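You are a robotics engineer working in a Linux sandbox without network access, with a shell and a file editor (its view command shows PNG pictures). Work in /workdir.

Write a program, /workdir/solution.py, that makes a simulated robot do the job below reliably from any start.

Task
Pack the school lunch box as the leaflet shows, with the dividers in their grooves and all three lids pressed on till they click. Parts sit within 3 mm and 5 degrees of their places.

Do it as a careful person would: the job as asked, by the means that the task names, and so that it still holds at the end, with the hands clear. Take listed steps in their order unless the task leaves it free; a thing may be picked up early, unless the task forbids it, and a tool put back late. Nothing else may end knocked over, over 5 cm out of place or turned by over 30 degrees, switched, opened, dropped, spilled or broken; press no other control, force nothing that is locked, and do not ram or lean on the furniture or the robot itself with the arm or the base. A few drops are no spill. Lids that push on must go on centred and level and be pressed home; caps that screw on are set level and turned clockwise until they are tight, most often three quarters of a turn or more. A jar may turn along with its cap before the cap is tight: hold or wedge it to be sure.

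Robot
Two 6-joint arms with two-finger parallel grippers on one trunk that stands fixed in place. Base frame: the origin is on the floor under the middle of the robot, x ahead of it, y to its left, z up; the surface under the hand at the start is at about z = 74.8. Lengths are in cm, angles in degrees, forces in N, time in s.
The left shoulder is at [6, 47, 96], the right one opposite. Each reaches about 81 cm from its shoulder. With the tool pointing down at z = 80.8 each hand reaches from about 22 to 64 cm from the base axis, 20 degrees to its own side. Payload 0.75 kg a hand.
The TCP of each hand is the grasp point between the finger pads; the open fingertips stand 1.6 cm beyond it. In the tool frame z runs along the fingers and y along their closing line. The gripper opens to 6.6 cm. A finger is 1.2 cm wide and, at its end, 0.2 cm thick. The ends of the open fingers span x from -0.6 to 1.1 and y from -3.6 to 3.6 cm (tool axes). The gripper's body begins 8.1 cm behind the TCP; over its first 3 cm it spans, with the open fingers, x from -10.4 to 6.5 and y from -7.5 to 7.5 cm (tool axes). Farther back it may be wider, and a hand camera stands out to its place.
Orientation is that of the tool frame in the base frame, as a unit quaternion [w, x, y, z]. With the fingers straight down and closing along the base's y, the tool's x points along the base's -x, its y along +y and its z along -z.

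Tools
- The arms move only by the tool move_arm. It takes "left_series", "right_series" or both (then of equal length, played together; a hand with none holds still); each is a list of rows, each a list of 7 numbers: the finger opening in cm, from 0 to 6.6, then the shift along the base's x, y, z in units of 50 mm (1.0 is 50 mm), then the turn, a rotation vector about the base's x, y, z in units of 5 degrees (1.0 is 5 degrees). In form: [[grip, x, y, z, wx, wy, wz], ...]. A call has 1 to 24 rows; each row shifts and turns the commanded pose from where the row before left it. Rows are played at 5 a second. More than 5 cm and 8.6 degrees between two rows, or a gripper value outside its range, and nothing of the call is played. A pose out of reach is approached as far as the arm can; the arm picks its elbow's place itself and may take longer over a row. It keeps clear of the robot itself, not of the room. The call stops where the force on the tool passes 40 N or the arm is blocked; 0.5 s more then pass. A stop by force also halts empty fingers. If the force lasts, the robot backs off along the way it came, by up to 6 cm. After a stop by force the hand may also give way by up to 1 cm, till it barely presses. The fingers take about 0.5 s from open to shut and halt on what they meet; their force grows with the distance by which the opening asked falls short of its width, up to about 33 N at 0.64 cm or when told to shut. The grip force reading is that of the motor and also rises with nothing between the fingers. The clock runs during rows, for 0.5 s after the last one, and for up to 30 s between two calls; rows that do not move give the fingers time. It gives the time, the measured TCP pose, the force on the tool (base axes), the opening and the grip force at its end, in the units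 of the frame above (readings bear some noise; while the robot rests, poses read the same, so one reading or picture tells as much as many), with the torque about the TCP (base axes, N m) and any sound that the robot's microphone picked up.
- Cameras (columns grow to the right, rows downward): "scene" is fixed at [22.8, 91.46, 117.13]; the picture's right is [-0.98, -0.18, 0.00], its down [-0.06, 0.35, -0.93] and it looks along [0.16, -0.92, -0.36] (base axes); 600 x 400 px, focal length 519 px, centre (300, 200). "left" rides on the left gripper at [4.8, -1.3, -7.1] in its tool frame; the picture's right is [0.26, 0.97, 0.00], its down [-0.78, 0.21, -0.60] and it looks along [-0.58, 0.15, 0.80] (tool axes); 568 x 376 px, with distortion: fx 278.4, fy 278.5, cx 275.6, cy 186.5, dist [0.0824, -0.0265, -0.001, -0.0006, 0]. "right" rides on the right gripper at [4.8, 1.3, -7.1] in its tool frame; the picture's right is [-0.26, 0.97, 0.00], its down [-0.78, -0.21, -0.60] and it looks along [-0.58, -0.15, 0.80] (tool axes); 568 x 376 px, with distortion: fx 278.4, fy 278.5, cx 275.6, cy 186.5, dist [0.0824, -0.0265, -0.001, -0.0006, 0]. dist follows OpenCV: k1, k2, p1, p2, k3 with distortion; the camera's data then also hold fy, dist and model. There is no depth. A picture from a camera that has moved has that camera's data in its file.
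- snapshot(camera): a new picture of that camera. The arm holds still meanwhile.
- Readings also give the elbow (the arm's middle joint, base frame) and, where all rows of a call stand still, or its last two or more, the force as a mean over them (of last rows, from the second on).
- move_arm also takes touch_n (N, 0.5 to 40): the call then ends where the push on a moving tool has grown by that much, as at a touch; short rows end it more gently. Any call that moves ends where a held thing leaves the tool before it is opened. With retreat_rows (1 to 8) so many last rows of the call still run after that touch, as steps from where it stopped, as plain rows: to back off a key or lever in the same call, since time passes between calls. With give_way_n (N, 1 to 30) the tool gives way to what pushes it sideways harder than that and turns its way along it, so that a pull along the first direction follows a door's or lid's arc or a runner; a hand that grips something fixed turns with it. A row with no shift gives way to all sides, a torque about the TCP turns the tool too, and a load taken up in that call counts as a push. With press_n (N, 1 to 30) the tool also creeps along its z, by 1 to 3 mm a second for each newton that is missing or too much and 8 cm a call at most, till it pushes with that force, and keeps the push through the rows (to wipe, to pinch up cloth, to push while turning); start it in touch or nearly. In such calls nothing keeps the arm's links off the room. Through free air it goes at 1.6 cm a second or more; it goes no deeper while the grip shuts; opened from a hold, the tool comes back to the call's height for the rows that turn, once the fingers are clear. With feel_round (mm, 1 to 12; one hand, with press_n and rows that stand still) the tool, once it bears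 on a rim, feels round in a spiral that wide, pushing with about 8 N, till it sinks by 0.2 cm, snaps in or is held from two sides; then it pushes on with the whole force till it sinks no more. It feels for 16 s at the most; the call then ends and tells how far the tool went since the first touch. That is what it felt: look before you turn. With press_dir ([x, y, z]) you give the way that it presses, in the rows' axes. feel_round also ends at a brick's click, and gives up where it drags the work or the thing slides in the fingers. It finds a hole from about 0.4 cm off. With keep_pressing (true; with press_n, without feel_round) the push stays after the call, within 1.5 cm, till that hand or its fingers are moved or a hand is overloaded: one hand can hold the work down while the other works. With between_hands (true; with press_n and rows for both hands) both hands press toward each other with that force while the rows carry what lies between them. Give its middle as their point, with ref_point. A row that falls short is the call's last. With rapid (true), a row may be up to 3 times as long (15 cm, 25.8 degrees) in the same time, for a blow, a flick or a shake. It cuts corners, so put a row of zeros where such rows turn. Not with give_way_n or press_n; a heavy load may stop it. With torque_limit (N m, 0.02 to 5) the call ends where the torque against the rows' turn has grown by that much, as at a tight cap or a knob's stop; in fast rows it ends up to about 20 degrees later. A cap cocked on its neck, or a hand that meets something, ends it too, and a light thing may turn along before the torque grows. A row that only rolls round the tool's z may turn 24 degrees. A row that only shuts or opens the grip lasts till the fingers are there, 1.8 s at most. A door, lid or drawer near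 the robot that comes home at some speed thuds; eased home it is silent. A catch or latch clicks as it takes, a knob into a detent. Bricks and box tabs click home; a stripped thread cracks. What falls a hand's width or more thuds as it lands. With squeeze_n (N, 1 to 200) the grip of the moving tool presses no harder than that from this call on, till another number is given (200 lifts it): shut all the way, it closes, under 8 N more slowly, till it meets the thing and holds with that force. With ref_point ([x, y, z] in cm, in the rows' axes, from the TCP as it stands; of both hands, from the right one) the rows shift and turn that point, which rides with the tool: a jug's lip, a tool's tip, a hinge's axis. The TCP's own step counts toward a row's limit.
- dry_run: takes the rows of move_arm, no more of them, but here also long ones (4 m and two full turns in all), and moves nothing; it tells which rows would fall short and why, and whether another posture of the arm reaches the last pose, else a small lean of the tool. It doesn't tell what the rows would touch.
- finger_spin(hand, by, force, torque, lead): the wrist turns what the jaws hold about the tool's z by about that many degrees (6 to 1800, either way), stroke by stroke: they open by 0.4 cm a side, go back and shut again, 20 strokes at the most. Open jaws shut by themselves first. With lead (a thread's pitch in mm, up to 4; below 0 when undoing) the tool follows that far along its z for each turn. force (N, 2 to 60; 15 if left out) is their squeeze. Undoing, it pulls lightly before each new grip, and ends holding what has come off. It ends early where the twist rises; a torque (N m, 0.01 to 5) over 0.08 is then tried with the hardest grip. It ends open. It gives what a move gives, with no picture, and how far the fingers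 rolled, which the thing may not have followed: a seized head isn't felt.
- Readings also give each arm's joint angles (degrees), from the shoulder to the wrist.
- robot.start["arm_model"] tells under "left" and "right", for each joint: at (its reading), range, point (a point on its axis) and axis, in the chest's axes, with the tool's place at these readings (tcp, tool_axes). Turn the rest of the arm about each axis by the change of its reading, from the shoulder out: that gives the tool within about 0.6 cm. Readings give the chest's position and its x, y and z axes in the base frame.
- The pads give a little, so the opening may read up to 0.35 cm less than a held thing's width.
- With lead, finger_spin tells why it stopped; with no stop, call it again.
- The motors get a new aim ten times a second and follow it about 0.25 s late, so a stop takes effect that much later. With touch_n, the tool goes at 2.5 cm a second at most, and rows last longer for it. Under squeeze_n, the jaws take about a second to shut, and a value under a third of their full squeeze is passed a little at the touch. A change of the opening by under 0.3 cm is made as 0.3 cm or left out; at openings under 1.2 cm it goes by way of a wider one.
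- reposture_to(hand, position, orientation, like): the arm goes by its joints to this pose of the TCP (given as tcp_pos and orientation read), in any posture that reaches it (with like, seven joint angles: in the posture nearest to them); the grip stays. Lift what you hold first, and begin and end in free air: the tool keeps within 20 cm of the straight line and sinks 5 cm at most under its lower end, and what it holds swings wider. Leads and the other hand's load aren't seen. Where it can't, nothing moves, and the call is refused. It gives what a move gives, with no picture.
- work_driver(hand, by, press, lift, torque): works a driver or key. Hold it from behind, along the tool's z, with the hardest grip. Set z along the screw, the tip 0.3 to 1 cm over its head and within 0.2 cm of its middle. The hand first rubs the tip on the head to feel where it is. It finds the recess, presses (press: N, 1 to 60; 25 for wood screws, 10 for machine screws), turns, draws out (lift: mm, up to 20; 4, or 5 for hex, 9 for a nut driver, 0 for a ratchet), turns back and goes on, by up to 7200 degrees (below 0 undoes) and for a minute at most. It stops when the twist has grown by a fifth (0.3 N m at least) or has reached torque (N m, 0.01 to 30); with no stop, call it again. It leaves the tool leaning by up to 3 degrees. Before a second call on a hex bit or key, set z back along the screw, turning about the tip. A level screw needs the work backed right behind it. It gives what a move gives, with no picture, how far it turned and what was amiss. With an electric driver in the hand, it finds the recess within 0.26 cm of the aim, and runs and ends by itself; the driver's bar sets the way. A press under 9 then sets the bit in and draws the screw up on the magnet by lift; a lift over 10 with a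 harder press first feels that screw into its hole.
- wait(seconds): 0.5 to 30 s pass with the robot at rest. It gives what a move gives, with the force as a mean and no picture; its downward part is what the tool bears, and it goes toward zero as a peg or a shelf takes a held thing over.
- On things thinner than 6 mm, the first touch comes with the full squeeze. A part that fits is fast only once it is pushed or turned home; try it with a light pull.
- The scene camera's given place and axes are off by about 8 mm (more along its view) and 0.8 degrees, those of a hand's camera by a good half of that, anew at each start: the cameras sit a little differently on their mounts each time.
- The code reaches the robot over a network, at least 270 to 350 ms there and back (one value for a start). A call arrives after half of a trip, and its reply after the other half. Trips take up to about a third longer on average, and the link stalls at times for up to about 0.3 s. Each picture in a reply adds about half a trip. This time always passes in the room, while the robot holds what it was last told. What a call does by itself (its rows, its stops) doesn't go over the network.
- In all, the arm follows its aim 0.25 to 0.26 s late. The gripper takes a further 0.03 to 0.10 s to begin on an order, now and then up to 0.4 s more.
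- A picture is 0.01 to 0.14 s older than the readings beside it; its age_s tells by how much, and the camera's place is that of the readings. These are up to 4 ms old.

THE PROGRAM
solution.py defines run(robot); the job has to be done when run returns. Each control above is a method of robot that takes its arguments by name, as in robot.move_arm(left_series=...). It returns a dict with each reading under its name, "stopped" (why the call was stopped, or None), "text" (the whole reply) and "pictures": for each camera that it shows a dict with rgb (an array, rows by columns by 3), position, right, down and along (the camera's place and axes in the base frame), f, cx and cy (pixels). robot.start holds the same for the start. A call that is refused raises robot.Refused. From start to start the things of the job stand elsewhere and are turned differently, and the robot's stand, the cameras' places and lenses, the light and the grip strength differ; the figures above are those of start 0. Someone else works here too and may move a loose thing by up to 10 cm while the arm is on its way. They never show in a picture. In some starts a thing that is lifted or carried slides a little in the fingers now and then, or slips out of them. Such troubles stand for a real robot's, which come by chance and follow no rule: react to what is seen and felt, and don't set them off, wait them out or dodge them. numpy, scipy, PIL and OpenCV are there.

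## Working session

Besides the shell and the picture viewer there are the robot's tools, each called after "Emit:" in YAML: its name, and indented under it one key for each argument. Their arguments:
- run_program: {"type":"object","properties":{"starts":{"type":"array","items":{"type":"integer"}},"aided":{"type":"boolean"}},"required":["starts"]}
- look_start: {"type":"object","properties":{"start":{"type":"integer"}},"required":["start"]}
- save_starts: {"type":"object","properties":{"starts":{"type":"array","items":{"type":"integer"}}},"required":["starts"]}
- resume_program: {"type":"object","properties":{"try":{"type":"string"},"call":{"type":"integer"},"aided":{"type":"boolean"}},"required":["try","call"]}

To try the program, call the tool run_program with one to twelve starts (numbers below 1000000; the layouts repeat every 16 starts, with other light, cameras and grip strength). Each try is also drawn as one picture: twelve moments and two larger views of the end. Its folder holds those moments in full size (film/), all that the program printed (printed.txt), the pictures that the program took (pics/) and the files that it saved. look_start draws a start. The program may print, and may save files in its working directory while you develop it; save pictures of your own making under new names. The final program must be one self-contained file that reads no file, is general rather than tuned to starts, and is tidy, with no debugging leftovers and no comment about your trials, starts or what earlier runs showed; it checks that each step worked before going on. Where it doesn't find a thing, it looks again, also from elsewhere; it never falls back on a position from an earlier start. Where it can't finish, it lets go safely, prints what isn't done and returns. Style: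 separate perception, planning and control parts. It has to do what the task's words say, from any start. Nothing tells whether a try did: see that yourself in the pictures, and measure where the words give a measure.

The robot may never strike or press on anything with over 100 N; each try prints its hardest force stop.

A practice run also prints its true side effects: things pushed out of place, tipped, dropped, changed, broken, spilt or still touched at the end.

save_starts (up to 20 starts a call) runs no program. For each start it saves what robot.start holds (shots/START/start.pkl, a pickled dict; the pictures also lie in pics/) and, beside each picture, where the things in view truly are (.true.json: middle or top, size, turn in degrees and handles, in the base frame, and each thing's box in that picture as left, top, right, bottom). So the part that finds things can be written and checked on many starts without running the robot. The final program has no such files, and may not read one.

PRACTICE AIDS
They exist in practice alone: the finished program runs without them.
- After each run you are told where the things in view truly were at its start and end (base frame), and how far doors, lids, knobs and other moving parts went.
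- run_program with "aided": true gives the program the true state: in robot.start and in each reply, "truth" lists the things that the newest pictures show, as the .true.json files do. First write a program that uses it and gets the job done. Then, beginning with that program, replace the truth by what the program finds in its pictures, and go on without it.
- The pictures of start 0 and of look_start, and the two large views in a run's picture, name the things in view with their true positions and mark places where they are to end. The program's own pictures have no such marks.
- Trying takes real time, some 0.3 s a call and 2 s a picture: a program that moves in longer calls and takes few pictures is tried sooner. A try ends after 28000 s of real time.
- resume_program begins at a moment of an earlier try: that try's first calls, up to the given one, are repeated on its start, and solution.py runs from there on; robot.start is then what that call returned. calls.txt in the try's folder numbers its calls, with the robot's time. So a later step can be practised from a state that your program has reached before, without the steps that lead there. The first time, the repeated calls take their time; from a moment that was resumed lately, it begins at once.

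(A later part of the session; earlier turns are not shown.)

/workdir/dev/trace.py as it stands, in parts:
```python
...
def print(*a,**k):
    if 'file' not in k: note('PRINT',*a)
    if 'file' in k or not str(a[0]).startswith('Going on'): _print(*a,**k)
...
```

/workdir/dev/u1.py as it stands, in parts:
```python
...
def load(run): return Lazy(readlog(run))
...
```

View /workdir/runs/027_start177/film.png

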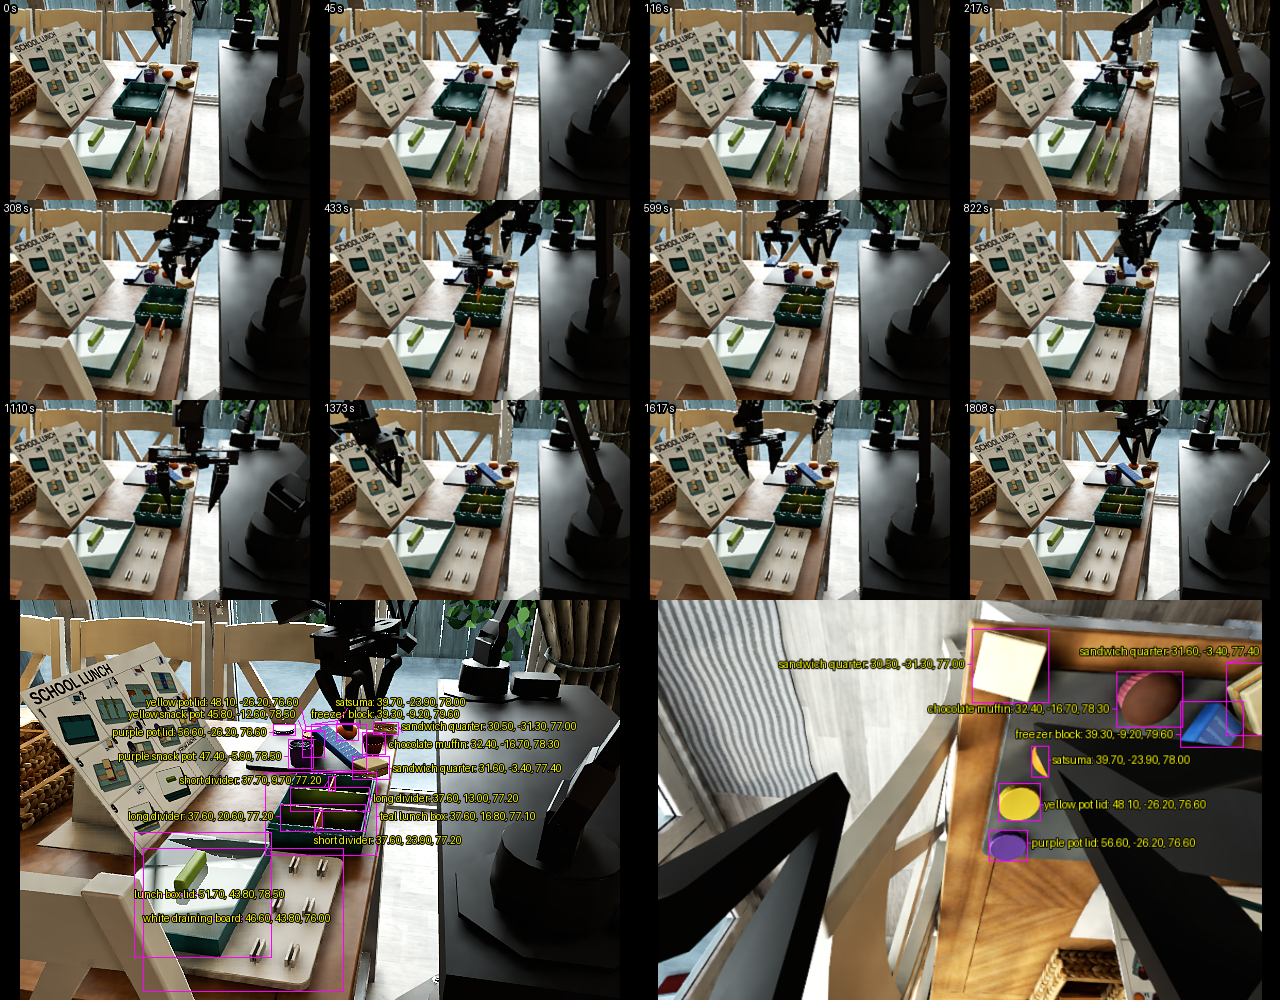

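```bash
cd /workdir && sed -n 1,20p runs/027_start177/notes.txt | cut -c1-220; echo ...; sed -n 78,96p runs/027_start177/notes.txt | cut -c1-260; python - <<'E'
import pickle
f=open('/workdir/runs/027_start177/log.pkls','rb'); L=[]
try:
    while True: L.append(pickle.load(f))
except EOFError: pass
prev=None
for i,e in enumerate(L):
    t=e['truth'].get('yellow snack pot')
    y=[x for x in e['things'] if x[0]=='yellow pot'][0]
    cur=(tuple(t[0]['centre']) if t else None, tuple(y[1][:2,3].round(0)))
    if cur!=prev: print(i,e['call'],cur,y[2])
    prev=cur
E
```

```text
   3    10   #0 adopt lunch box m0.93 [46.27 14.71 74.8 ] y2 t0 [46.2, 13.8, 77.1]
   3    10 calibrate left
   7    25  fingers True [-0.1   0.19  0.71 -0.02 -0.14 -0.41]
   8    29 offsets [ 0.17 -0.11  0.23 -0.33 -1.92  2.18] w1.07 true [46.2, 13.8] 0 est [46.97 13.12] -0.4
   8    29 calibrate right
  13    48  fingers True [ 0.49 -0.28 -0.24  0.1  -0.47  0.26]
  14    51 offsets [-0.28 -0.46  0.46  1.88 -3.34  0.13] w1.08 true [46.2, 13.8] 0 est [47.42 13.85] 0.0
  20    78   #15 l lunch box None 37/68 v0.62 
  21    83 mat [47. 45.] 0 1.25
  21    83 mat [ 47.  -16.5] 0 1.06
  21    83 mats True edges 28.5 64.5 [[46.2, 43.8, 76.0], [45.2, -16.4, 75.4]]
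  30   196 found 26 []
  30   196 drag P[37.5  16.82 74.8 ]
  38   224    grip left 0 -> 0.64 32.9
  45   246  INSPECT lunch box true [36.7, 16.9] 0 est [37.64 17.05] 0.4
  45   246 take long divider <left c0.6 at[2.65 0.  ] y0 l-0 t0,0>
  47   252    #30 adopt long divider m1.01 [35.09 49.48 76.  ] y-90 t0 [34.7, 48.8, 78.0]
  50   261    grip left 0 -> 0.18 33.5
  51   264    #32 l long divider True 59/69 v0.17 true [-1.8 32.1  5.2] foot 3.1 y0 t0 est [-2.04 32.59  5.21] y-90.3 t0.7
  51   264 slot_in left goal[0.   3.6  0.33]
...
 130   538    #79 r short divider True 28/28 v0.57 true [-0.02 -7.    5.  ] foot 2.9 y1 t0 est [ 0.02 -7.04  4.93] y-90.0 t0.4
 130   538    ends [-0.07  0.02  2.53 -0.07  0.03  2.57] true [-0.02 -7.    5.  ] foot 2.9 y1 t0 est [ 0.02 -7.04  4.93] y-90.0 t0.4
 131   542  LETGO short divider fall 0.00 true [ 0.  -7.1  2.5] foot 0.4 y0 t0 est [-0.03 -6.97  2.4 ] y-90.1 t0.6
 138   564 INSPECT short divider true [ 0.1 -7.1  2.4] foot 0.4 y1 t0 est [ 0.13 -6.96  2.39] y-89.9 t0.1
 138   564 DONE short divider true [ 0.1 -7.1  2.4] foot 0.4 y1 t0 est [ 0.   -7.12  2.38] y90.0 t0.0
 138   564 move_to freezer block P[51.5  6.  74.8] <right c17.0 at[-3.29  0.  ] y0 l35 t0,0>
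 138   564  take freezer block <right c17.0 at[-3.29  0.  ] y0 l35 t0,0>
 145   585     go right err [0.13 0.22 0.32] [1.5, 0.0, -0.6]
 149   593     grip right 0 -> 5.32 32.8
 150   596     go right err [-0.12 -0.09 -0.42] [7.4, 2.9, -3.1]
 150   596     #85 r freezer block True 147/164 v0.95 true [ 18.9 -27.5   3.6] foot 2.7 y0 t0 est [ 18.68 -27.59   3.42] y89.7 t0.5
 150   596  set_down right goal[51.5  6.  74.8] 2.0
 152   601   REPLY stopped in row 6 (right hand): the held thing left the tool; the commanded pose is now the measured one
 152   601  !! set_down Trouble('the freezer block slipped out of the fingers')
 152   601 !! move_to Trouble('the freezer block slipped out of the fingers')
 152   601 PRINT Going on after a mishap: the freezer block slipped out of the fingers.
 152   601 look_for [freezer block] [53.35  0.71 82.81]
 153   606  anchor
 158   623 found 89 []
0 3 ((48.0, -16.4, 78.5), (np.float64(0.0), np.float64(0.0))) 0
17 22 ((48.0, -16.4, 78.5), (np.float64(50.0), np.float64(-16.0))) 2
20 25 ((48.0, -16.4, 78.5), (np.float64(49.0), np.float64(-16.0))) 4
23 28 ((48.0, -16.4, 78.5), (np.float64(50.0), np.float64(-16.0))) 5
26 32 ((48.0, -16.4, 78.5), (np.float64(49.0), np.float64(-16.0))) 5
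87 157 ((48.0, -16.4, 78.5), (np.float64(49.0), np.float64(-17.0))) 6
90 162 ((48.0, -16.4, 78.5), (np.float64(49.0), np.float64(-16.0))) 8
93 175 ((43.2, -11.9, 78.5), (np.float64(49.0), np.float64(-16.0))) 11
102 206 ((43.3, -11.8, 78.5), (np.float64(49.0), np.float64(-16.0))) 11
107 227 ((43.4, -11.6, 78.5), (np.float64(49.0), np.float64(-16.0))) 11
112 257 ((45.8, -12.6, 78.5), (np.float64(49.0), np.float64(-16.0))) 11
148 303 ((45.8, -12.6, 78.5), (np.float64(47.0), np.float64(-12.0))) 2
```

```bash
cd /workdir && cat src/g_planning.py
```

```text
# =============================================================================
# Planning: grips, free room and viewpoints
# =============================================================================
REACH = 58.5  # from shoulder to wrist
EXTRA_MOVE = 5.0  # what one more move costs, as against reaching far or leaning the hand
NO_WAY_ON = 35.0  # what it costs if a thing that is set down can't go on to its goal from there
RISE = 7.0  # the arm has to reach this high over any grip, too
STAND_OFF = 9.0  # from this far a hand closes in on what the other one holds


class Grip:
    """How a kind is taken: its width, the grip's height on it, and how far the fingertips reach past that.

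    Only to be shifted, the thing may be gripped higher by what is to spare.
    Where there is no other way, the fingers may come at its sides askew by some angles."""

    def __init__(self, width, height, depth, opening=OPEN, spots=((0, 0, 0),), squeeze=200, spare=0.0, askew=(0,)):
        self.width, self.height, self.depth, self.opening = width, height, depth, opening
        self.spots, self.squeeze, self.spare, self.askew = spots, squeeze, spare, askew
        self.release = min(width + (0.45 if width > 2 else 1.3), OPEN)

    def lying(self, frame):
        """The same grip on a round thing that has toppled, so that its upright frame has some pose."""
        x, _, z = apply(frame, Z * self.height)
        return Grip(self.width, z, 0.7, spots=[(x, 0, 0), (x, 0, 180)], squeeze=self.squeeze, spare=self.spare)


def edge_grip(*places):
    """A lying divider is taken by its long edges near one end, which leaves room for the other hand."""
    return Grip(4.1, 0.15, 0.2, 5.0, [(x, 0, 0) for x in places], squeeze=12, spare=0.5, askew=(0, 12, -12, 24, -24))


GRIPS = {
    BOX: Grip(0.7, 4.0, 0.6, 3.0, [(7.8, y, 90) for y in (0, 1.8, -1.8, 5.4, -5.4, 8.8, -8.8)]
              + [(x, 10.8, 0) for x in (2, -2, 5.5, -5.5)]),
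    LONG_DIVIDER: Grip(0.3, 3.1, 0.6, 2.4, [(x, 0, yaw) for x in (2.2, -2.2, 3.7, -3.7) for yaw in (0, 180)]),
    SHORT_DIVIDER: Grip(0.3, 3.1, 0.6, 2.4),
    FREEZER_BLOCK: Grip(5.4, 1.1, 0.45, 6.4, [(x, 0, 0) for x in (0, -1.5, -3)]),
    SANDWICH: Grip(5.2, 2.0, 0.7, squeeze=4, spare=1.1, askew=(0, 7, -7, 12, -12)),
    MUFFIN: Grip(5.4, 3.0, 0.6, squeeze=4, spare=1.0),
    SATSUMA: Grip(5.4, 1.95, 0.45, squeeze=6, spare=1.3),
    BOX_LID: Grip(1.5, 4.0, 0.5, 4.0),
    **dict.fromkeys((PURPLE_POT, YELLOW_POT), Grip(5.5, 4.2, 0.5, squeeze=10, spare=0.5)),
    **dict.fromkeys((CLOSED_PURPLE_POT, CLOSED_YELLOW_POT), Grip(5.7, 5.1, 0.55, squeeze=10, spare=0.4)),
    **dict.fromkeys((PURPLE_LID, YELLOW_LID), Grip(5.7, 0.85, 0.45)),
    LYING_LONG_DIVIDER: edge_grip(-2.0, -4.4, -6.7),
    LYING_SHORT_DIVIDER: edge_grip(-2.5),
    CROSSWISE_SANDWICH: Grip(6.2, 2.1, 0.5, squeeze=4)}
GRIPS.update({kind: GRIPS[kind.upright].lying(kind.frame) for kind in LYING_CUPS})


class Goal:
    """Where a thing is to go: a pose on another thing, or in the room."""

    def __init__(self, base, local):
        self.base, self.local = base, local

    @property
    def pose(self):
        return self.base.pose @ self.local if self.base else self.local

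    def turned(self, symmetry):
        return Goal(self.base, self.local @ symmetry)

    def nearest(self, thing):
        """The same goal, turned by that symmetry of a thing which lies nearest to its pose."""
        yaw, period = yaw_of(inverse(self.pose) @ thing.pose), thing.kind.period
        return self.turned(flat_pose(0, 0, 0, yaw - wrap(yaw, period) if period else yaw))

    def miss(self, thing):
        """How far a thing's middle is off sideways and in height, and by what angle it is turned and tilted."""
        local = inverse(self.nearest(thing).pose) @ thing.pose
        shift = local[:3, 3] + (local[:3, 2] - Z) * thing.kind.height / 2
        return np.linalg.norm(shift[:2]), abs(shift[2]), abs(yaw_of(local)), tilt_of(local)

    def ends(self, divider):
        """Where the top corners of a divider are, measured from their places."""
        corners = np.outer([1, -1], X) * divider.kind.wire[:, 0].max() + Z * divider.kind.height
        return apply(inverse(self.nearest(divider).pose) @ divider.pose, corners) - corners

    def seats(self, thing, leniency):
        """Whether a thing sits in its grooves or its compartment, if not yet exactly, or a lid level on its rim."""
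        sideways, height, _, tilt = self.miss(thing)
        if thing.kind in DIVIDERS:
            return (np.abs(self.ends(thing)) < (0.6, 0.35, 0.35)).all()
        if thing.kind in LIDS:
            return sideways < 0.65 and height < 0.38 and tilt < leniency * (1.0 if thing.kind is BOX_LID else 2.6)
        return sideways < 1.3 and height < 0.5 and tilt < 8


class Slot(Goal):
    """A divider's goal and the way there: one corner goes first and feels for the wall, which lines up the other.

    The corner pushes straight away from the box's middle, so that the box slides along and doesn't turn."""
    RIM = BOX.height - BOX_FLOOR

    def __init__(self, box, local, kind):
        super().__init__(box, local)
        middle = inverse(local)[:2, 3]
        self.half, self.aside = kind.wire[:, 0].max(), 0.0
        self.lead = np.sign(local[0, 0]) if kind is LONG_DIVIDER else -np.sign(middle[0])
        self.outward = np.array([self.lead, -middle[1] / self.half, 0])

    def tipped(self, drop, past, depth):
        """The leading edge hangs so much lower than the middle; it is that far past its place where it crosses
        the rim, and that deep under it."""
        corner = (self.lead * (self.half + min(past, 0)), self.aside, self.RIM) + max(past, 0) * self.outward
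        return pose(corner, about_y(self.lead * drop / self.half / DEG)) @ pose((-self.lead * self.half, 0, -depth))

    @property
    def entry(self):
        return self.tipped(0.65, -0.2, -0.6)


class Rim(Goal):
    """The box lid's goal and the way there: the corner next to the arm hooks on first, which lines up the others."""
    HALF = BOX_LID.wire.max(0) * [1, 1, 0]

    def __init__(self, box, local, side):
        super().__init__(box, local)
        self.outward = np.sign(apply(inverse(self.pose), SHOULDERS[side])) * [1, 1, 0]

    def tipped(self, drop, past, depth):
        """The leading corner hangs so much lower than its neighbours; it is that far outside its place,
        and that deep under the rim."""
        corner = self.outward * self.HALF
        tilt = turn(np.array([-1 / corner[1], 1 / corner[0], 0]) * drop / 2 / DEG)
        return pose(corner + past * self.outward + Z * (BOX.height - BOX_LID_SEAT - depth), tilt) @ pose(-corner)

    @property
    def entry(self):
        return self.tipped(1.2, 0.3, -0.5)


class Grasp:
    """A way to move a thing: the tool's pose on it, after turning the thing's frame by one of its symmetries."""

    def __init__(self, cost, side, hold, opening, first_turn, last_turn):
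        self.cost, self.side, self.hold, self.opening = cost, side, hold, opening
        self.first_turn, self.last_turn = first_turn, last_turn

    def tool_on(self, thing):
        return thing.pose @ self.first_turn @ self.hold


def lean_cost(lean):
    return (lean / (25 if lean > 0 else 18)) ** 2


def reach_cost(reach):
    return np.where(reach < REACH, (np.maximum(reach - 50, 0) / 4) ** 2, np.inf)


def posture_cost(side, tool, rise=RISE):
    """What it costs an arm to be at a pose and to rise from there, by its reach and its joints' stops."""
    joints, risen = joints_for(side, tool), shifted(tool, Z * rise)
    if not within_range(joints, 12):
        return np.inf
    above = joints_for(side, risen) if rise else joints
    if not within_range(above, 8) or np.abs(above - joints).max() > 50:
        return np.inf
    cramped = (max(joints[2] - 136, 0) / 6) ** 2 + (max(24 - joints[4], 0) / 6) ** 2
    return float(reach_cost(max(stretch(side, tool), stretch(side, risen)))) + 0.5 * (joints[5] / 120) ** 2 + cramped


def within_reach(side, tool):
    """Whether an arm can get to a pose at all, without the margins that a plan keeps."""
    return stretch(side, shifted(tool, Z * 4)) < REACH + 1.4 and within_range(joints_for(side, tool), 5)


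@functools.lru_cache(maxsize=None)
def holds(kind):
    """The tool's poses on a kind, their costs, and the turns that leave the kind as it was."""
    grip, poses, costs = GRIPS[kind], [], []
    for (x, y, yaw), lean, askew in itertools.product(grip.spots, range(-25, 46, 5), grip.askew):
        rotation = turn(X * askew) @ leaning(yaw, lean)
        poses.append(pose((x, y, grip.height) - rotation @ (FINGERTIP - Z * grip.depth), rotation))
        off_centre = (0.3 if kind is FREEZER_BLOCK else 0.05) * (y if yaw == 90 else x) ** 2
        costs.append(lean_cost(lean) + off_centre + abs(askew))
        if kind in LYING_CUPS:
            costs[-1] += lean_cost(slant_of(inverse(kind.frame) @ poses[-1]))
    turns = [flat_pose(0, 0, 0, yaw) for yaw in range(0, 360, kind.period or 15)]
    return np.array(poses), np.array(costs), np.array(turns)


def reach_costs(kind, side, poses):
    """A quick estimate that leaves out obstacles: the cost of each hold on a thing at each pose."""
    tools, _, turns = holds(kind)
    wrists = np.einsum("tij,hj->thi", turns, [np.r_[wrist_of(tool), 1] for tool in tools])
    arms = np.einsum("pij,thj->pthi", np.reshape(poses, (-1, 4, 4))[:, :3], wrists) - SHOULDERS[side]
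    return reach_cost(np.linalg.norm(arms + Z * RISE, axis=-1).min(1) + 0.3)


def direct_costs(kind, start, goals):
    """A quick estimate of what it costs one hand to bring a thing from a pose to each of some others."""
    return np.min([holds(kind)[1] + reach_costs(kind, side, start) + reach_costs(kind, side, goals)
                   for side in SIDES], axis=(0, 2))


def handling_costs(kind, poses):
    """A quick estimate of what it costs the better hand to grip a thing at each of some poses."""
    return np.min([holds(kind)[1] + reach_costs(kind, side, poses) for side in SIDES], axis=(0, 2))


def transfer_costs(kind, start, goals, handover=4.0):
    """Like direct_costs, but a thing that stands by itself may be set down on the way for the other hand."""
    relayed = EXTRA_MOVE + handover + min(handling_costs(kind, start)[0], 10) + handling_costs(kind, goals)
    return np.minimum(direct_costs(kind, start, goals), np.inf if kind in DIVIDERS else relayed)


def gripper(opening):
    return fingers(opening) + PALM


def chair_back(mat, sign):
    """The room that a chair may take which is pushed in at the table's end beyond a mat."""
    inner = MAT_HALF[1] + 6
    corners = [(x, sign * y, z) for x in (-8, 60) for y, z in [(inner, 0), (inner + 7, 27), (60, 27), (60, 0)]]
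    return Solid(apply(mat.pose, corners))


class Obstacles:
    """The table, the things on it, whatever stands behind and beside them, and the robot's own platform and posts."""
    PALM_WIRE = np.vstack([solid.wire(3.0) for solid in PALM])

    def __init__(self, scene, without=()):
        things = [thing for thing in scene.known() + scene.mats + scene.pegs
                  if thing.sightings and thing not in without and not scene.holder(thing)]
        self.points = np.vstack([apply(thing.pose, thing.kind.wire) for thing in things] + [np.zeros((0, 3))])
        self.solids = [(inverse(thing.pose), solid) for thing in things for solid in thing.kind.body]
        self.far_edge = scene.far_edge
        self.chairs = [chair_back(mat, sign) for mat, sign in zip(scene.mats, (1, -1)) if mat.sightings]

    def clearance(self, tool, opening, enough=1.0):
        """The least room round the gripper, up to what is enough."""
        solids = gripper(opening)
        corners = apply(tool, np.vstack([solid.corners for solid in solids]))
        heights = corners[:, 2] - TABLE
        room = min(enough, heights.min(), (self.far_edge + 2 + heights / 2 - corners[:, 0]).min())
        hull = np.r_[corners, apply(tool, self.PALM_WIRE)]
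        room = min(room, np.linalg.norm(np.maximum(hull[:, ::2] - PLATFORM_EDGE, 0), axis=1).min())
        for chair in self.chairs:
            room = min(room, chair.distance(hull).min() - 1.2)
        for shoulder in SHOULDERS.values():
            room = min(room, np.linalg.norm(np.maximum(hull - shoulder, (-np.inf, -np.inf, 0)), axis=1).min() - 9.5)
        points = apply(inverse(tool), self.points)
        points = points[(np.abs(points[:, :2]) < (13, 9)).all(1) & (points[:, 2] < 3)]
        pairs = [(solid, points) for solid in solids]
        pairs += [(solid, apply(to_thing, corners[heights < 10])) for to_thing, solid in self.solids]
        for solid, points in pairs:
            near = points[((points - solid.middle) ** 2).sum(1) < (solid.radius + enough) ** 2]
            if len(near):
                room = min(room, solid.distance(near).min())
        return room

    def drop(self, tool, opening):
        """How far above a pose the fingers have to stay to be clear."""
        height = 0.0
        while height < 6:
            room = self.clearance(shifted(tool, Z * height), opening, 0.2)
            if room > 0.04:
                return height
            height += max(0.1, -room)
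        return np.inf


def cheapest(costs, extra, limit):
    """The least sum of a listed cost and a further one that is slow to reckon, and its index."""
    best = (limit, None)
    for index in np.argsort(costs):
        if costs[index] >= best[0]:
            break
        best = min(best, (costs[index] + extra(index), index), key=lambda entry: entry[0])
    return best if best[1] is not None else (np.inf, None)


def room_cost(room):
    return ((0.8 - min(room, 0.8)) / 0.3) ** 2 if room > 0.05 else np.inf


def fall_cost(height):
    return 3 * height if height < 3.3 else np.inf


def retry_cost(thing, tool):
    """A grip that was tried at this very place has not got the thing away from there."""
    return 3 * sum((np.array(gap(tool, tried)) < (2.5, 12)).all() for tried in thing.grips_tried)


def plan_grasp(scene, thing, start, goal, without=(), only_turn=None):
    """The cheapest grasp that takes a thing from one pose to another, or None."""
    grip, (tools, costs, turns) = GRIPS[thing.kind], holds(thing.kind)
    turns = turns if only_turn is None else turns[[only_turn]]
    obstacles, stops = Obstacles(scene, [thing, *without]), [(goal, RISE)]
    if thing.kind in DIVIDERS:
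        stops.append((goal @ Slot(scene.box, inverse(scene.box.pose) @ goal, thing.kind).entry, 0))
    best = Grasp(np.inf, None, None, None, None, None)
    for side in scene.free_sides():
        bounds = costs + reach_costs(thing.kind, side, [start, goal]).sum(0)
        for index in np.argsort(bounds):
            if bounds[index] >= best.cost:
                break
            firsts, lasts = start @ turns @ tools[index], goal @ turns @ tools[index]
            first, first_turn = cheapest([posture_cost(side, tool) for tool in firsts], lambda k: room_cost(
                obstacles.clearance(firsts[k], grip.opening) + 0.4 * (grip.height < 1.5)
< truncated lines 308-406 >
...pe(np.float32)) for points in (first, second)]
    return cv2.intersectConvexConvex(*hulls)[0] > 0


def in_the_way(scene, area):
    """The things outside the box that stand in an area."""
    return [thing for thing in scene.parts if thing.sightings and not thing.parent
            and thing.kind.upright not in DIVIDERS + (BOX_LID,) and overlap(footprint(thing.kind, thing.pose), area)]


def lane(box, goal):
    """The area that the box needs on its way to a goal, with room for a finger there.

    What it stands next to, it may leave behind."""
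    way = goal[:3, 3] - box.place
    started = shifted(box.pose, way * 1.5 / max(np.linalg.norm(way), 1.5))
    return np.vstack([footprint(BOX, started, margin=0.6), footprint(BOX, goal, margin=1.2)])


def table_spots(scene):
    return np.array(list(itertools.product(np.arange(scene.near_edge + 3, scene.far_edge - 3), np.arange(-60, 60))))


def handover_costs(scene, stations):
    """For each pose of the box, what it costs both hands to reach the best spot that it leaves free."""
    floor, spots = FloorPlan(scene), table_spots(scene)
    spots = spots[floor.room[tuple(floor.cells(spots).T)] > 3.5]
    places = np.c_[spots, scene.ground(SANDWICH, spots)]
    poses, costs = np.array([pose(place) for place in places]), holds(SATSUMA)[1]
    costs = sum((np.where(costs > 1.5, np.inf, costs) + reach_costs(SATSUMA, side, poses)).min(1) for side in SIDES)
    free = [(np.abs(apply(inverse(station), places)[:, :2]) > (12.8, 15.8)).any(1) for station in stations]
    return np.minimum(np.where(free, costs, np.inf).min(1), NO_WAY_ON)


def task_costs(scene, tasks, stations):
    """For each pose of the box, what some tasks cost: (kind, its poses now, its place in the box)."""
    costs, handover = np.zeros(len(stations)), handover_costs(scene, stations)
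    for kind, starts, local in tasks:
        places, weight = [local], 1
        if kind in DIVIDERS:
            places, weight = [local, shifted(local @ Slot(scene.box, local, kind).entry, Z * -RISE)], 1.5
        costs += weight * np.minimum(np.min([np.max([transfer_costs(kind, start, stations @ place, handover)
                                                     for place in places], 0) for start in starts], 0), 100)
    return costs


def plan_station(scene, work, shunned):
    """Where the box best stands, given a function that tells what the work to come costs at each of some poses.

    It should leave room for the fingers beside things that can be gripped only one way."""
    box, yaw = scene.box, np.mean([yaw_of(mat.pose) for mat in scene.mats])
    places = itertools.product(np.arange(scene.near_edge + 9, scene.near_edge + 22), box.place[1] + np.arange(-16, 17))
    poses = np.array([flat_pose(x, y, TABLE, yaw) for x, y in places])
    poses = np.r_[[box.pose], poses[FloorPlan(scene).margins(BOX, poses) > 0.7]]
    costs = np.r_[0, np.full(len(poses) - 1, EXTRA_MOVE)] + work(poses)
    for thing in [thing for thing in scene.known() if thing.kind in (SANDWICH, FREEZER_BLOCK) and not thing.parent]:
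        room = FloorPlan(scene, [footprint(thing.kind, thing.pose)], False).margins(BOX, poses)
        costs += np.interp(room, [1.0, 1.2, 3.0], [0, EXTRA_MOVE, 0])
    for at in shunned:
        costs += 100 * (np.linalg.norm(poses[:, :3, 3] - at[:3, 3], axis=1) < 3)

    def effort(index):
        if index and plan_drag(scene, poses[index]) is None:
            return np.inf
        return EXTRA_MOVE * len(in_the_way(scene, lane(box, poses[index]))) if index else 0

    return poses[cheapest(costs, effort, np.inf)[1]]


def plan_rest(scene, thing, goal, keep_free, without=(), gone=(), no_way_on=NO_WAY_ON):
    """Where best to stand a thing upright on its way to a goal: the cost of both legs, the spot and the first grasp.

    Some things may be left out of account altogether, and others as gone by the second leg,
    which never costs more than having no way on."""
    stood, spots, period = copy.copy(thing), table_spots(scene), thing.kind.period
    kind = stood.kind = thing.kind.upright
    turns = [flat_pose(0, 0, 0, yaw) for yaw in range(0, period or 1, max(period // 12, 1))]
    others = [footprint(other.kind, other.pose) for other in scene.known() if other not in [thing, *without]]
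    floor = FloorPlan(scene, keep_free + others)
    spots = spots[floor.room[tuple(floor.cells(spots).T)] > GRIPS[kind].width / 2]
    poses = np.array([shifted(turned, place) for place in np.c_[spots, scene.ground(kind, spots)] for turned in turns])
    poses = poses[floor.margins(kind, poses) > 0.8] if len(poses) else poses
    best = (np.inf, None, None)
    if not len(poses):
        return best
    crowding = np.maximum(3.5 - FloorPlan(scene, others, False).margins(kind, poses), 0) ** 2 / 2
    ends = poses @ inverse(thing.kind.frame)
    costs = direct_costs(thing.kind, thing.pose, ends) + np.minimum(direct_costs(kind, goal, poses), no_way_on)
    costs += crowding + 0.03 * np.linalg.norm(poses[:, :3, 3] - thing.place, axis=1)
    for _ in range(40 if thing.kind in LYING_CUPS else 20):
        index = np.argmin(costs)
        if costs[index] >= best[0]:
            break
        first = plan_grasp(scene, thing, thing.pose, ends[index], without=without)
        if first:
            second = plan_grasp(scene, stood, poses[index], goal, without=[thing, *without, *gone])
            cost = first.cost + min(second.cost if second else np.inf, no_way_on) + crowding[index]
            best = min(best, (cost, poses[index], first), key=lambda plan: plan[0])
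        yaws = np.arctan2(poses[:, 1, 0], poses[:, 0, 0]) / DEG
        alike = np.abs(wrap(yaws - yaws[index], period or 360)) < 40
        costs[alike & (np.linalg.norm(poses[:, :3, 3] - poses[index, :3, 3], axis=1) < 2.5)] = np.inf
    return best


def plan_spot(scene, hand):
    """The free spot, not tried before, on which a hand can most easily set down what it holds, or None."""
    thing, spots = hand.held, table_spots(scene)
    for tried in thing.spots_tried:
        spots = spots[np.linalg.norm(spots - tried[:2], axis=1) > 5]
    others = [footprint(part.kind, part.pose) for part in scene.known() + scene.pegs if part is not thing]
    poses = np.array([flat_pose(*place, yaw_of(thing.pose)) for place in np.c_[spots, scene.ground(thing.kind, spots)]])
    poses, obstacles = poses[FloorPlan(scene, others).margins(thing.kind, poses) > 0.8], Obstacles(scene)
    tools = poses @ inverse(thing.local)
    _, index = cheapest([posture_cost(hand.side, tool) for tool in tools],
                        lambda k: fall_cost(obstacles.drop(tools[k], hand.opening + 1)), np.inf)
    return None if index is None else poses[index]


def plan_draw(thing):
    """The point on a flat thing's top by which to draw it toward the nearer arm, and how far."""
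    toward = toward_shoulder(min(SIDES, key=lambda side: np.linalg.norm(SHOULDERS[side] - thing.place)), thing.place)
    along = np.sign(thing.pose[:3, 0] @ toward) * 0.65 * thing.kind.wire[:, 0].max()
    return np.array([along, 0, thing.kind.height]), 8 * toward


def skeleton(side, tool):
    """Points along an arm from its elbow to its fingers."""
    _, points, _ = chain(side, joints_for(side, tool))
    return np.vstack([np.linspace(points[2], points[3], 8), np.linspace(points[3], tool[:3, 3] - 8 * tool[:3, 2], 4)])


def arms_apart(side, tool, other_side, other):
    """Whether two arms keep well clear of each other."""
    bones = np.linalg.norm(skeleton(side, tool)[:, None] - skeleton(other_side, other), axis=-1).min()
    if bones < 13 or bones > 32:
        return bones > 32
    solids = gripper(OPEN)
    corners = np.vstack([solid.corners for solid in solids])
    return all(solid.distance(apply(inverse(a) @ b, corners)).min() > 4
               for a, b in ((tool, other), (other, tool)) for solid in solids)


def hands_gap(tool, opening, other, other_opening):
    """The least room between two grippers."""
    points = np.vstack([solid.wire() for solid in fingers(opening)] + [Obstacles.PALM_WIRE])
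    return min(solid.distance(apply(inverse(other) @ tool, points)).min() for solid in gripper(other_opening))


def plan_handover(scene, kind, giver, giving, goal):
    """How a divider on which one hand has some pose is best taken over by the other, to be brought to a goal.

    Gives the cost, the taking hand's grasp and where in the air the giving hand has to be."""
    side, obstacles, (tools, costs, turns) = other(giver), Obstacles(scene), holds(kind)
    opening, grasps, options = GRIPS[kind].opening, ([], []), []
    for (tool, cost), first, last in itertools.product(zip(tools, costs), turns, turns):
        cost += room_cost(min(hands_gap(giving, kind.height + 1, first @ tool @ pose(Z * -back), opening)
                              for back in (0, 3)))
        cost += min(posture_cost(side, shifted(goal, Y * shift) @ last @ tool) + abs(shift)
                    for shift in (0, 7, -7, 14, -14))
        grasps[int((first @ tool)[0, 0] > 0)].append(Grasp(cost, side, tool, opening, first, last))
    grasps = [grasp for one_way in grasps for grasp in sorted(one_way, key=lambda grasp: grasp.cost)[:10]]
    for x, y, yaw, pitch, roll in itertools.product((8, 15), (-8, 0, 8), range(0, 360, 20), (-25, 0, 25), (-45, 45)):
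        at = pose((scene.near_edge + x, y, TABLE + 15), about_z(yaw) @ about_y(pitch) @ turn(X * roll))
        cost = posture_cost(giver, at @ giving, 0) + lean_cost(slant_of(at @ giving)) / 2
        options += [(cost + grasp.cost, at, grasp) for grasp in grasps]

    def taking(index):
        _, at, grasp = options[index]
        tool = at @ grasp.first_turn @ grasp.hold
        cost = max(posture_cost(side, tool @ pose(Z * -back), 0) for back in (0, STAND_OFF))
        free = (cost < np.inf and min(obstacles.clearance(hand, OPEN) for hand in (tool, at @ giving)) > 0.9
                and arms_apart(giver, at @ giving, side, tool @ pose(Z * -STAND_OFF)))
        return cost + lean_cost(slant_of(tool)) / 2 if free else np.inf

    cost, index = cheapest([option[0] for option in options], taking, np.inf)
    return (cost, None, None) if index is None else (cost, options[index][2], options[index][1] @ giving)


def plan_turning(scene, thing, goal):
    """The grasp at one of its ends by which a lying divider is best picked up for the other hand, or None."""
    to_upright = inverse(thing.pose @ thing.way_up())
    grasps = [plan_grasp(scene, thing, thing.pose, thing.pose, only_turn=end) for end in range(2)]
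    _, index = cheapest([grasp.cost if grasp else np.inf for grasp in grasps], lambda k: plan_handover(
        scene, thing.kind.upright, grasps[k].side, to_upright @ grasps[k].tool_on(thing), goal)[0], np.inf)
    return None if index is None else grasps[index]


def viewpoint(hand, target, distance, swing, lean, row=130):
    """The tool's pose from which its camera shows a target in a row of the picture, between the fingers."""
    toward = target - SHOULDERS[hand.side]
    rotation = leaning(np.arctan2(toward[1], toward[0]) / DEG + swing * (1 if hand.side == "left" else -1), lean)
    ray = np.array([0, (row - 186) / 278, 1])
    return pose(target - rotation @ apply(hand.camera.local, ray / np.linalg.norm(ray) * distance), rotation)


def plan_views(scene, middle, near=None):
    """One side, tool pose and target after another, to see all the table round a middle from several places.

    What lies near a given place counts for more, and so do things that have seldom been seen."""
    cells = middle + np.array(list(itertools.product(range(-20, 14, 3), range(-48, 49, 3), [2])))
    targets = middle + np.array(list(itertools.product(range(-18, 10, 9), range(-45, 46, 9), [2])))
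    options, cameras, costs, sights = [], [], [], []
    hands = [scene.hands[side] for side in scene.free_sides()]
    for hand, target, swing, lean in itertools.product(hands, targets, range(-120, 121, 30), (-10, 5, 20)):
        tool = viewpoint(hand, target, 33, swing, lean, 160)
        camera = tool @ hand.camera.local
        if abs(camera[1, 3] - middle[1]) < 50 and posture_cost(hand.side, tool, 0) < 4:
            ahead = apply(inverse(camera), cells)
            distances, rays = np.linalg.norm(ahead, axis=1), ahead / np.maximum(ahead[:, 2:], 1)
            shown = (np.abs(rays[:, :2]) < (0.85, 0.55)).all(1) & (ahead[:, 2] > 5)
            shown &= ~hidden(rays, np.inf, [(hand.camera.local, fingers(OPEN))])
            sights.append(shown * np.minimum((camera[2, 3] - TABLE) * 40 / distances ** 2, 1) ** 2)
            options.append((hand.side, tool, target))
            cameras.append(camera[:3, 3])
            costs.append(0.03 * posture_cost(hand.side, tool, 0) + (swing / 300) ** 2)
    sights, worth, wants = np.array(sights), 1 - np.array(costs), np.ones(len(cells))

    def close_to(place, width):
        return np.exp(-((cells - place)[:, :2] ** 2).sum(1) / (2 * width ** 2))

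    if near is not None:
        wants += 40 * close_to(near, 8)
    for _ in range(28):
        doubts = sum(close_to(thing.place, 3) for thing in scene.known() if thing.sightings < 3)
        best = np.argmax(sights @ (wants + doubts) * worth)
        yield options[best]
        wants *= 1 - 0.65 * sights[best]
        worth = worth * np.interp(np.linalg.norm(cameras - cameras[best], axis=1), [3, 12], [0, 1])


def plan_park(hand):
    """Where a hand is out of the other's way; what it holds stays upright."""
    side, tool = hand.side, hand.tool.pose
    sign = np.sign(SHOULDERS[side][1])
    if not hand.held:
        return pose((30, 38 * sign, 103), leaning(-20 * sign, 0))
    rotation = about_z(-20 * sign - joints_for(side, tool)[0]) @ tool[:3, :3]
    return pose(SHOULDERS[side] + (30, -11 * sign, 20) + HAND * rotation[:, 2], rotation)


def plan_post(scene, hand, worker, targets):
    """The pose from which an idle hand best watches the other one work at some points, or None."""
    target, best = targets.mean(0), (np.inf, None)
    busy = [shifted(worker.tool.pose, Z * rise) for rise in (-5, 0, RISE)]
    obstacles = Obstacles(scene)
    for distance, swing, lean in itertools.product(range(24, 41, 4), range(-75, 76, 25), (0, 12, 24, 36)):
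        tool = viewpoint(hand, target, distance, swing, lean)
        cost = distance / 6 + posture_cost(hand.side, tool, 0) / 2 + ((lean - 24) / 20) ** 2
        if cost >= best[0] or tool[2, 3] < TABLE + 12 or obstacles.clearance(tool, OPEN, 2) < 2:
            continue
        camera = tool @ hand.camera.local
        ahead = apply(inverse(camera), targets)
        rays = ahead / ahead[:, 2:]
        cost += 6 * hidden(rays, ahead[:, 2] - 0.3, [(inverse(busy[1]) @ camera, gripper(worker.opening))]).mean()
        cost += 20 * (np.abs(rays[:, :2]) > (0.9, 0.6)).any(1).mean()
        if cost < best[0] and all(arms_apart(hand.side, tool, worker.side, other) for other in busy):
            best = (cost, tool)
    return best[1]
```

```bash
cd /workdir && cat dev/strip.py; cat runs/026_start161/printed.txt | head -30; ls runs/026_start161/pics | grep png | head -120 | tr '\n' ' '; sed -n 1,75p runs/026_start161/calls.txt | cut -c1-110
```

```text
import sys,glob,os,cv2,numpy as np
run,a,b,step=sys.argv[1],*map(int,sys.argv[2:5]); cols=int(sys.argv[5]) if len(sys.argv)>5 else 6
d=f'/workdir/runs/{run}'; T={int(l.split()[0]):l.split()[1] for l in open(d+'/calls.txt')}
fs=sorted(glob.glob(d+'/pics/*.png'),key=lambda f:int(os.path.basename(f).split('_')[0]))
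fs=[f for f in fs if a<=int(os.path.basename(f).split('_')[0])<=b][::step]
w=1500//cols; ims=[]
for f in fs:
    im=cv2.resize(cv2.imread(f),(w,w*376//568),interpolation=cv2.INTER_AREA); im=(255*(im/255.)**.7).astype(np.uint8); n=os.path.basename(f)[:-4]
    cv2.putText(im,f"{n} {T.get(int(n.split('_')[0]),'')}",(3,14),0,.5,(0,255,255),1); ims.append(im)
while len(ims)%cols: ims.append(np.zeros_like(ims[0]))
cv2.imwrite('/workdir/tmp/strip.png',np.vstack([np.hstack(ims[k:k+cols]) for k in range(0,len(ims),cols)])); print(len(fs))
Going on after a mishap: the long divider isn't where it should be.
Giving up: the long divider isn't to be seen.
Not done: long divider, long divider, short divider, short divider, freezer block, sandwich, sandwich, purple pot, yellow pot, purple pot lid, yellow pot lid, muffin, satsuma, box lid.
000_left.png 000_right.png 000_scene.png 005_left.png 008_left.png 010_left.png 013_left.png 015_left.png 018_left.png 020_left.png 024_right.png 027_right.png 029_right.png 032_right.png 034_right.png 037_right.png 039_right.png 042_right.png 044_right.png 047_right.png 049_left.png 052_right.png 054_left.png 057_left.png 059_right.png 062_left.png 065_left.png 068_right.png 071_left.png 074_right.png 078_left.png 081_right.png 084_left.png 086_left.png 089_right.png 091_left.png 094_left.png 096_left.png 099_right.png 101_right.png 104_left.png 106_right.png 109_left.png 112_left.png 115_right.png 118_left.png 121_left.png 123_left.png 127_left.png 130_left.png 139_left.png 142_right.png 145_left.png 148_left.png 153_left.png 157_left.png 158_right.png 161_left.png 162_right.png 166_left.png 167_right.png 175_left.png 178_right.png 181_left.png 185_left.png 190_left.png 195_left.png 196_right.png 198_left.png 199_right.png 201_left.png 202_right.png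 207_left.png 208_right.png 215_left.png 218_right.png 222_left.png 226_left.png 230_left.png 236_left.png 237_right.png 239_left.png 240_right.png 244_left.png 245_right.png 253_left.png 256_right.png 260_left.png 263_left.png 271_left.png 276_left.png 277_right.png 279_left.png 280_right.png 282_left.png 283_right.png 287_left.png 288_right.png 296_left.png 299_right.png 302_left.png 305_left.png 310_left.png 315_left.png 316_right.png 318_left.png 319_right.png 321_left.png 322_right.png 326_left.png 327_right.png 335_left.png 338_right.png 341_left.png 344_left.png 349_left.png 355_left.png 356_right.png 358_left.png 359_right.png 1 3.1 s move_arm
2 6.7 s move_arm
3 10.2 s move_arm
4 10.5 s snapshot
5 14.0 s move_arm
6 14.3 s snapshot
7 17.4 s move_arm
8 17.6 s snapshot
9 21.9 s move_arm
10 22.2 s snapshot
11 25.3 s move_arm
12 25.6 s snapshot
13 29.6 s move_arm
14 29.9 s snapshot
15 33.6 s move_arm
16 33.9 s snapshot
17 38.0 s move_arm
18 42.6 s move_arm
19 42.9 s snapshot
20 46.0 s move_arm
21 46.3 s snapshot
22 49.4 s move_arm
23 49.7 s snapshot
24 52.6 s move_arm
25 52.9 s snapshot
26 56.0 s move_arm
27 56.2 s snapshot
28 59.8 s move_arm
29 60.1 s snapshot
30 64.1 s move_arm
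31 64.4 s snapshot
32 68.2 s move_arm
33 68.5 s snapshot
34 72.3 s move_arm
35 72.6 s snapshot
36 77.1 s move_arm
37 77.4 s snapshot
38 81.0 s move_arm
39 81.3 s snapshot
40 85.9 s move_arm
41 86.2 s snapshot
42 89.4 s move_arm
43 89.7 s snapshot
44 94.0 s move_arm
45 94.3 s snapshot
46 98.6 s move_arm
47 98.9 s snapshot
48 103.9 s move_arm
49 104.2 s snapshot
50 138.0 s move_arm
51 138.3 s snapshot
52 148.5 s move_arm
53 148.8 s snapshot
54 162.4 s move_arm
55 162.7 s snapshot
56 174.6 s move_arm
57 174.9 s snapshot
58 185.4 s move_arm
59 189.2 s move_arm
60 189.5 s snapshot
61 200.2 s move_arm
62 200.6 s snapshot
63 212.5 s move_arm
64 212.8 s snapshot
65 223.0 s move_arm
66 223.3 s snapshot
67 232.4 s move_arm
68 232.7 s snapshot
69 244.2 s move_arm
70 244.5 s snapshot
71 255.7 s move_arm
72 256.0 s snapshot
73 263.8 s move_arm
74 264.1 s snapshot
75 271.0 s move_arm
```

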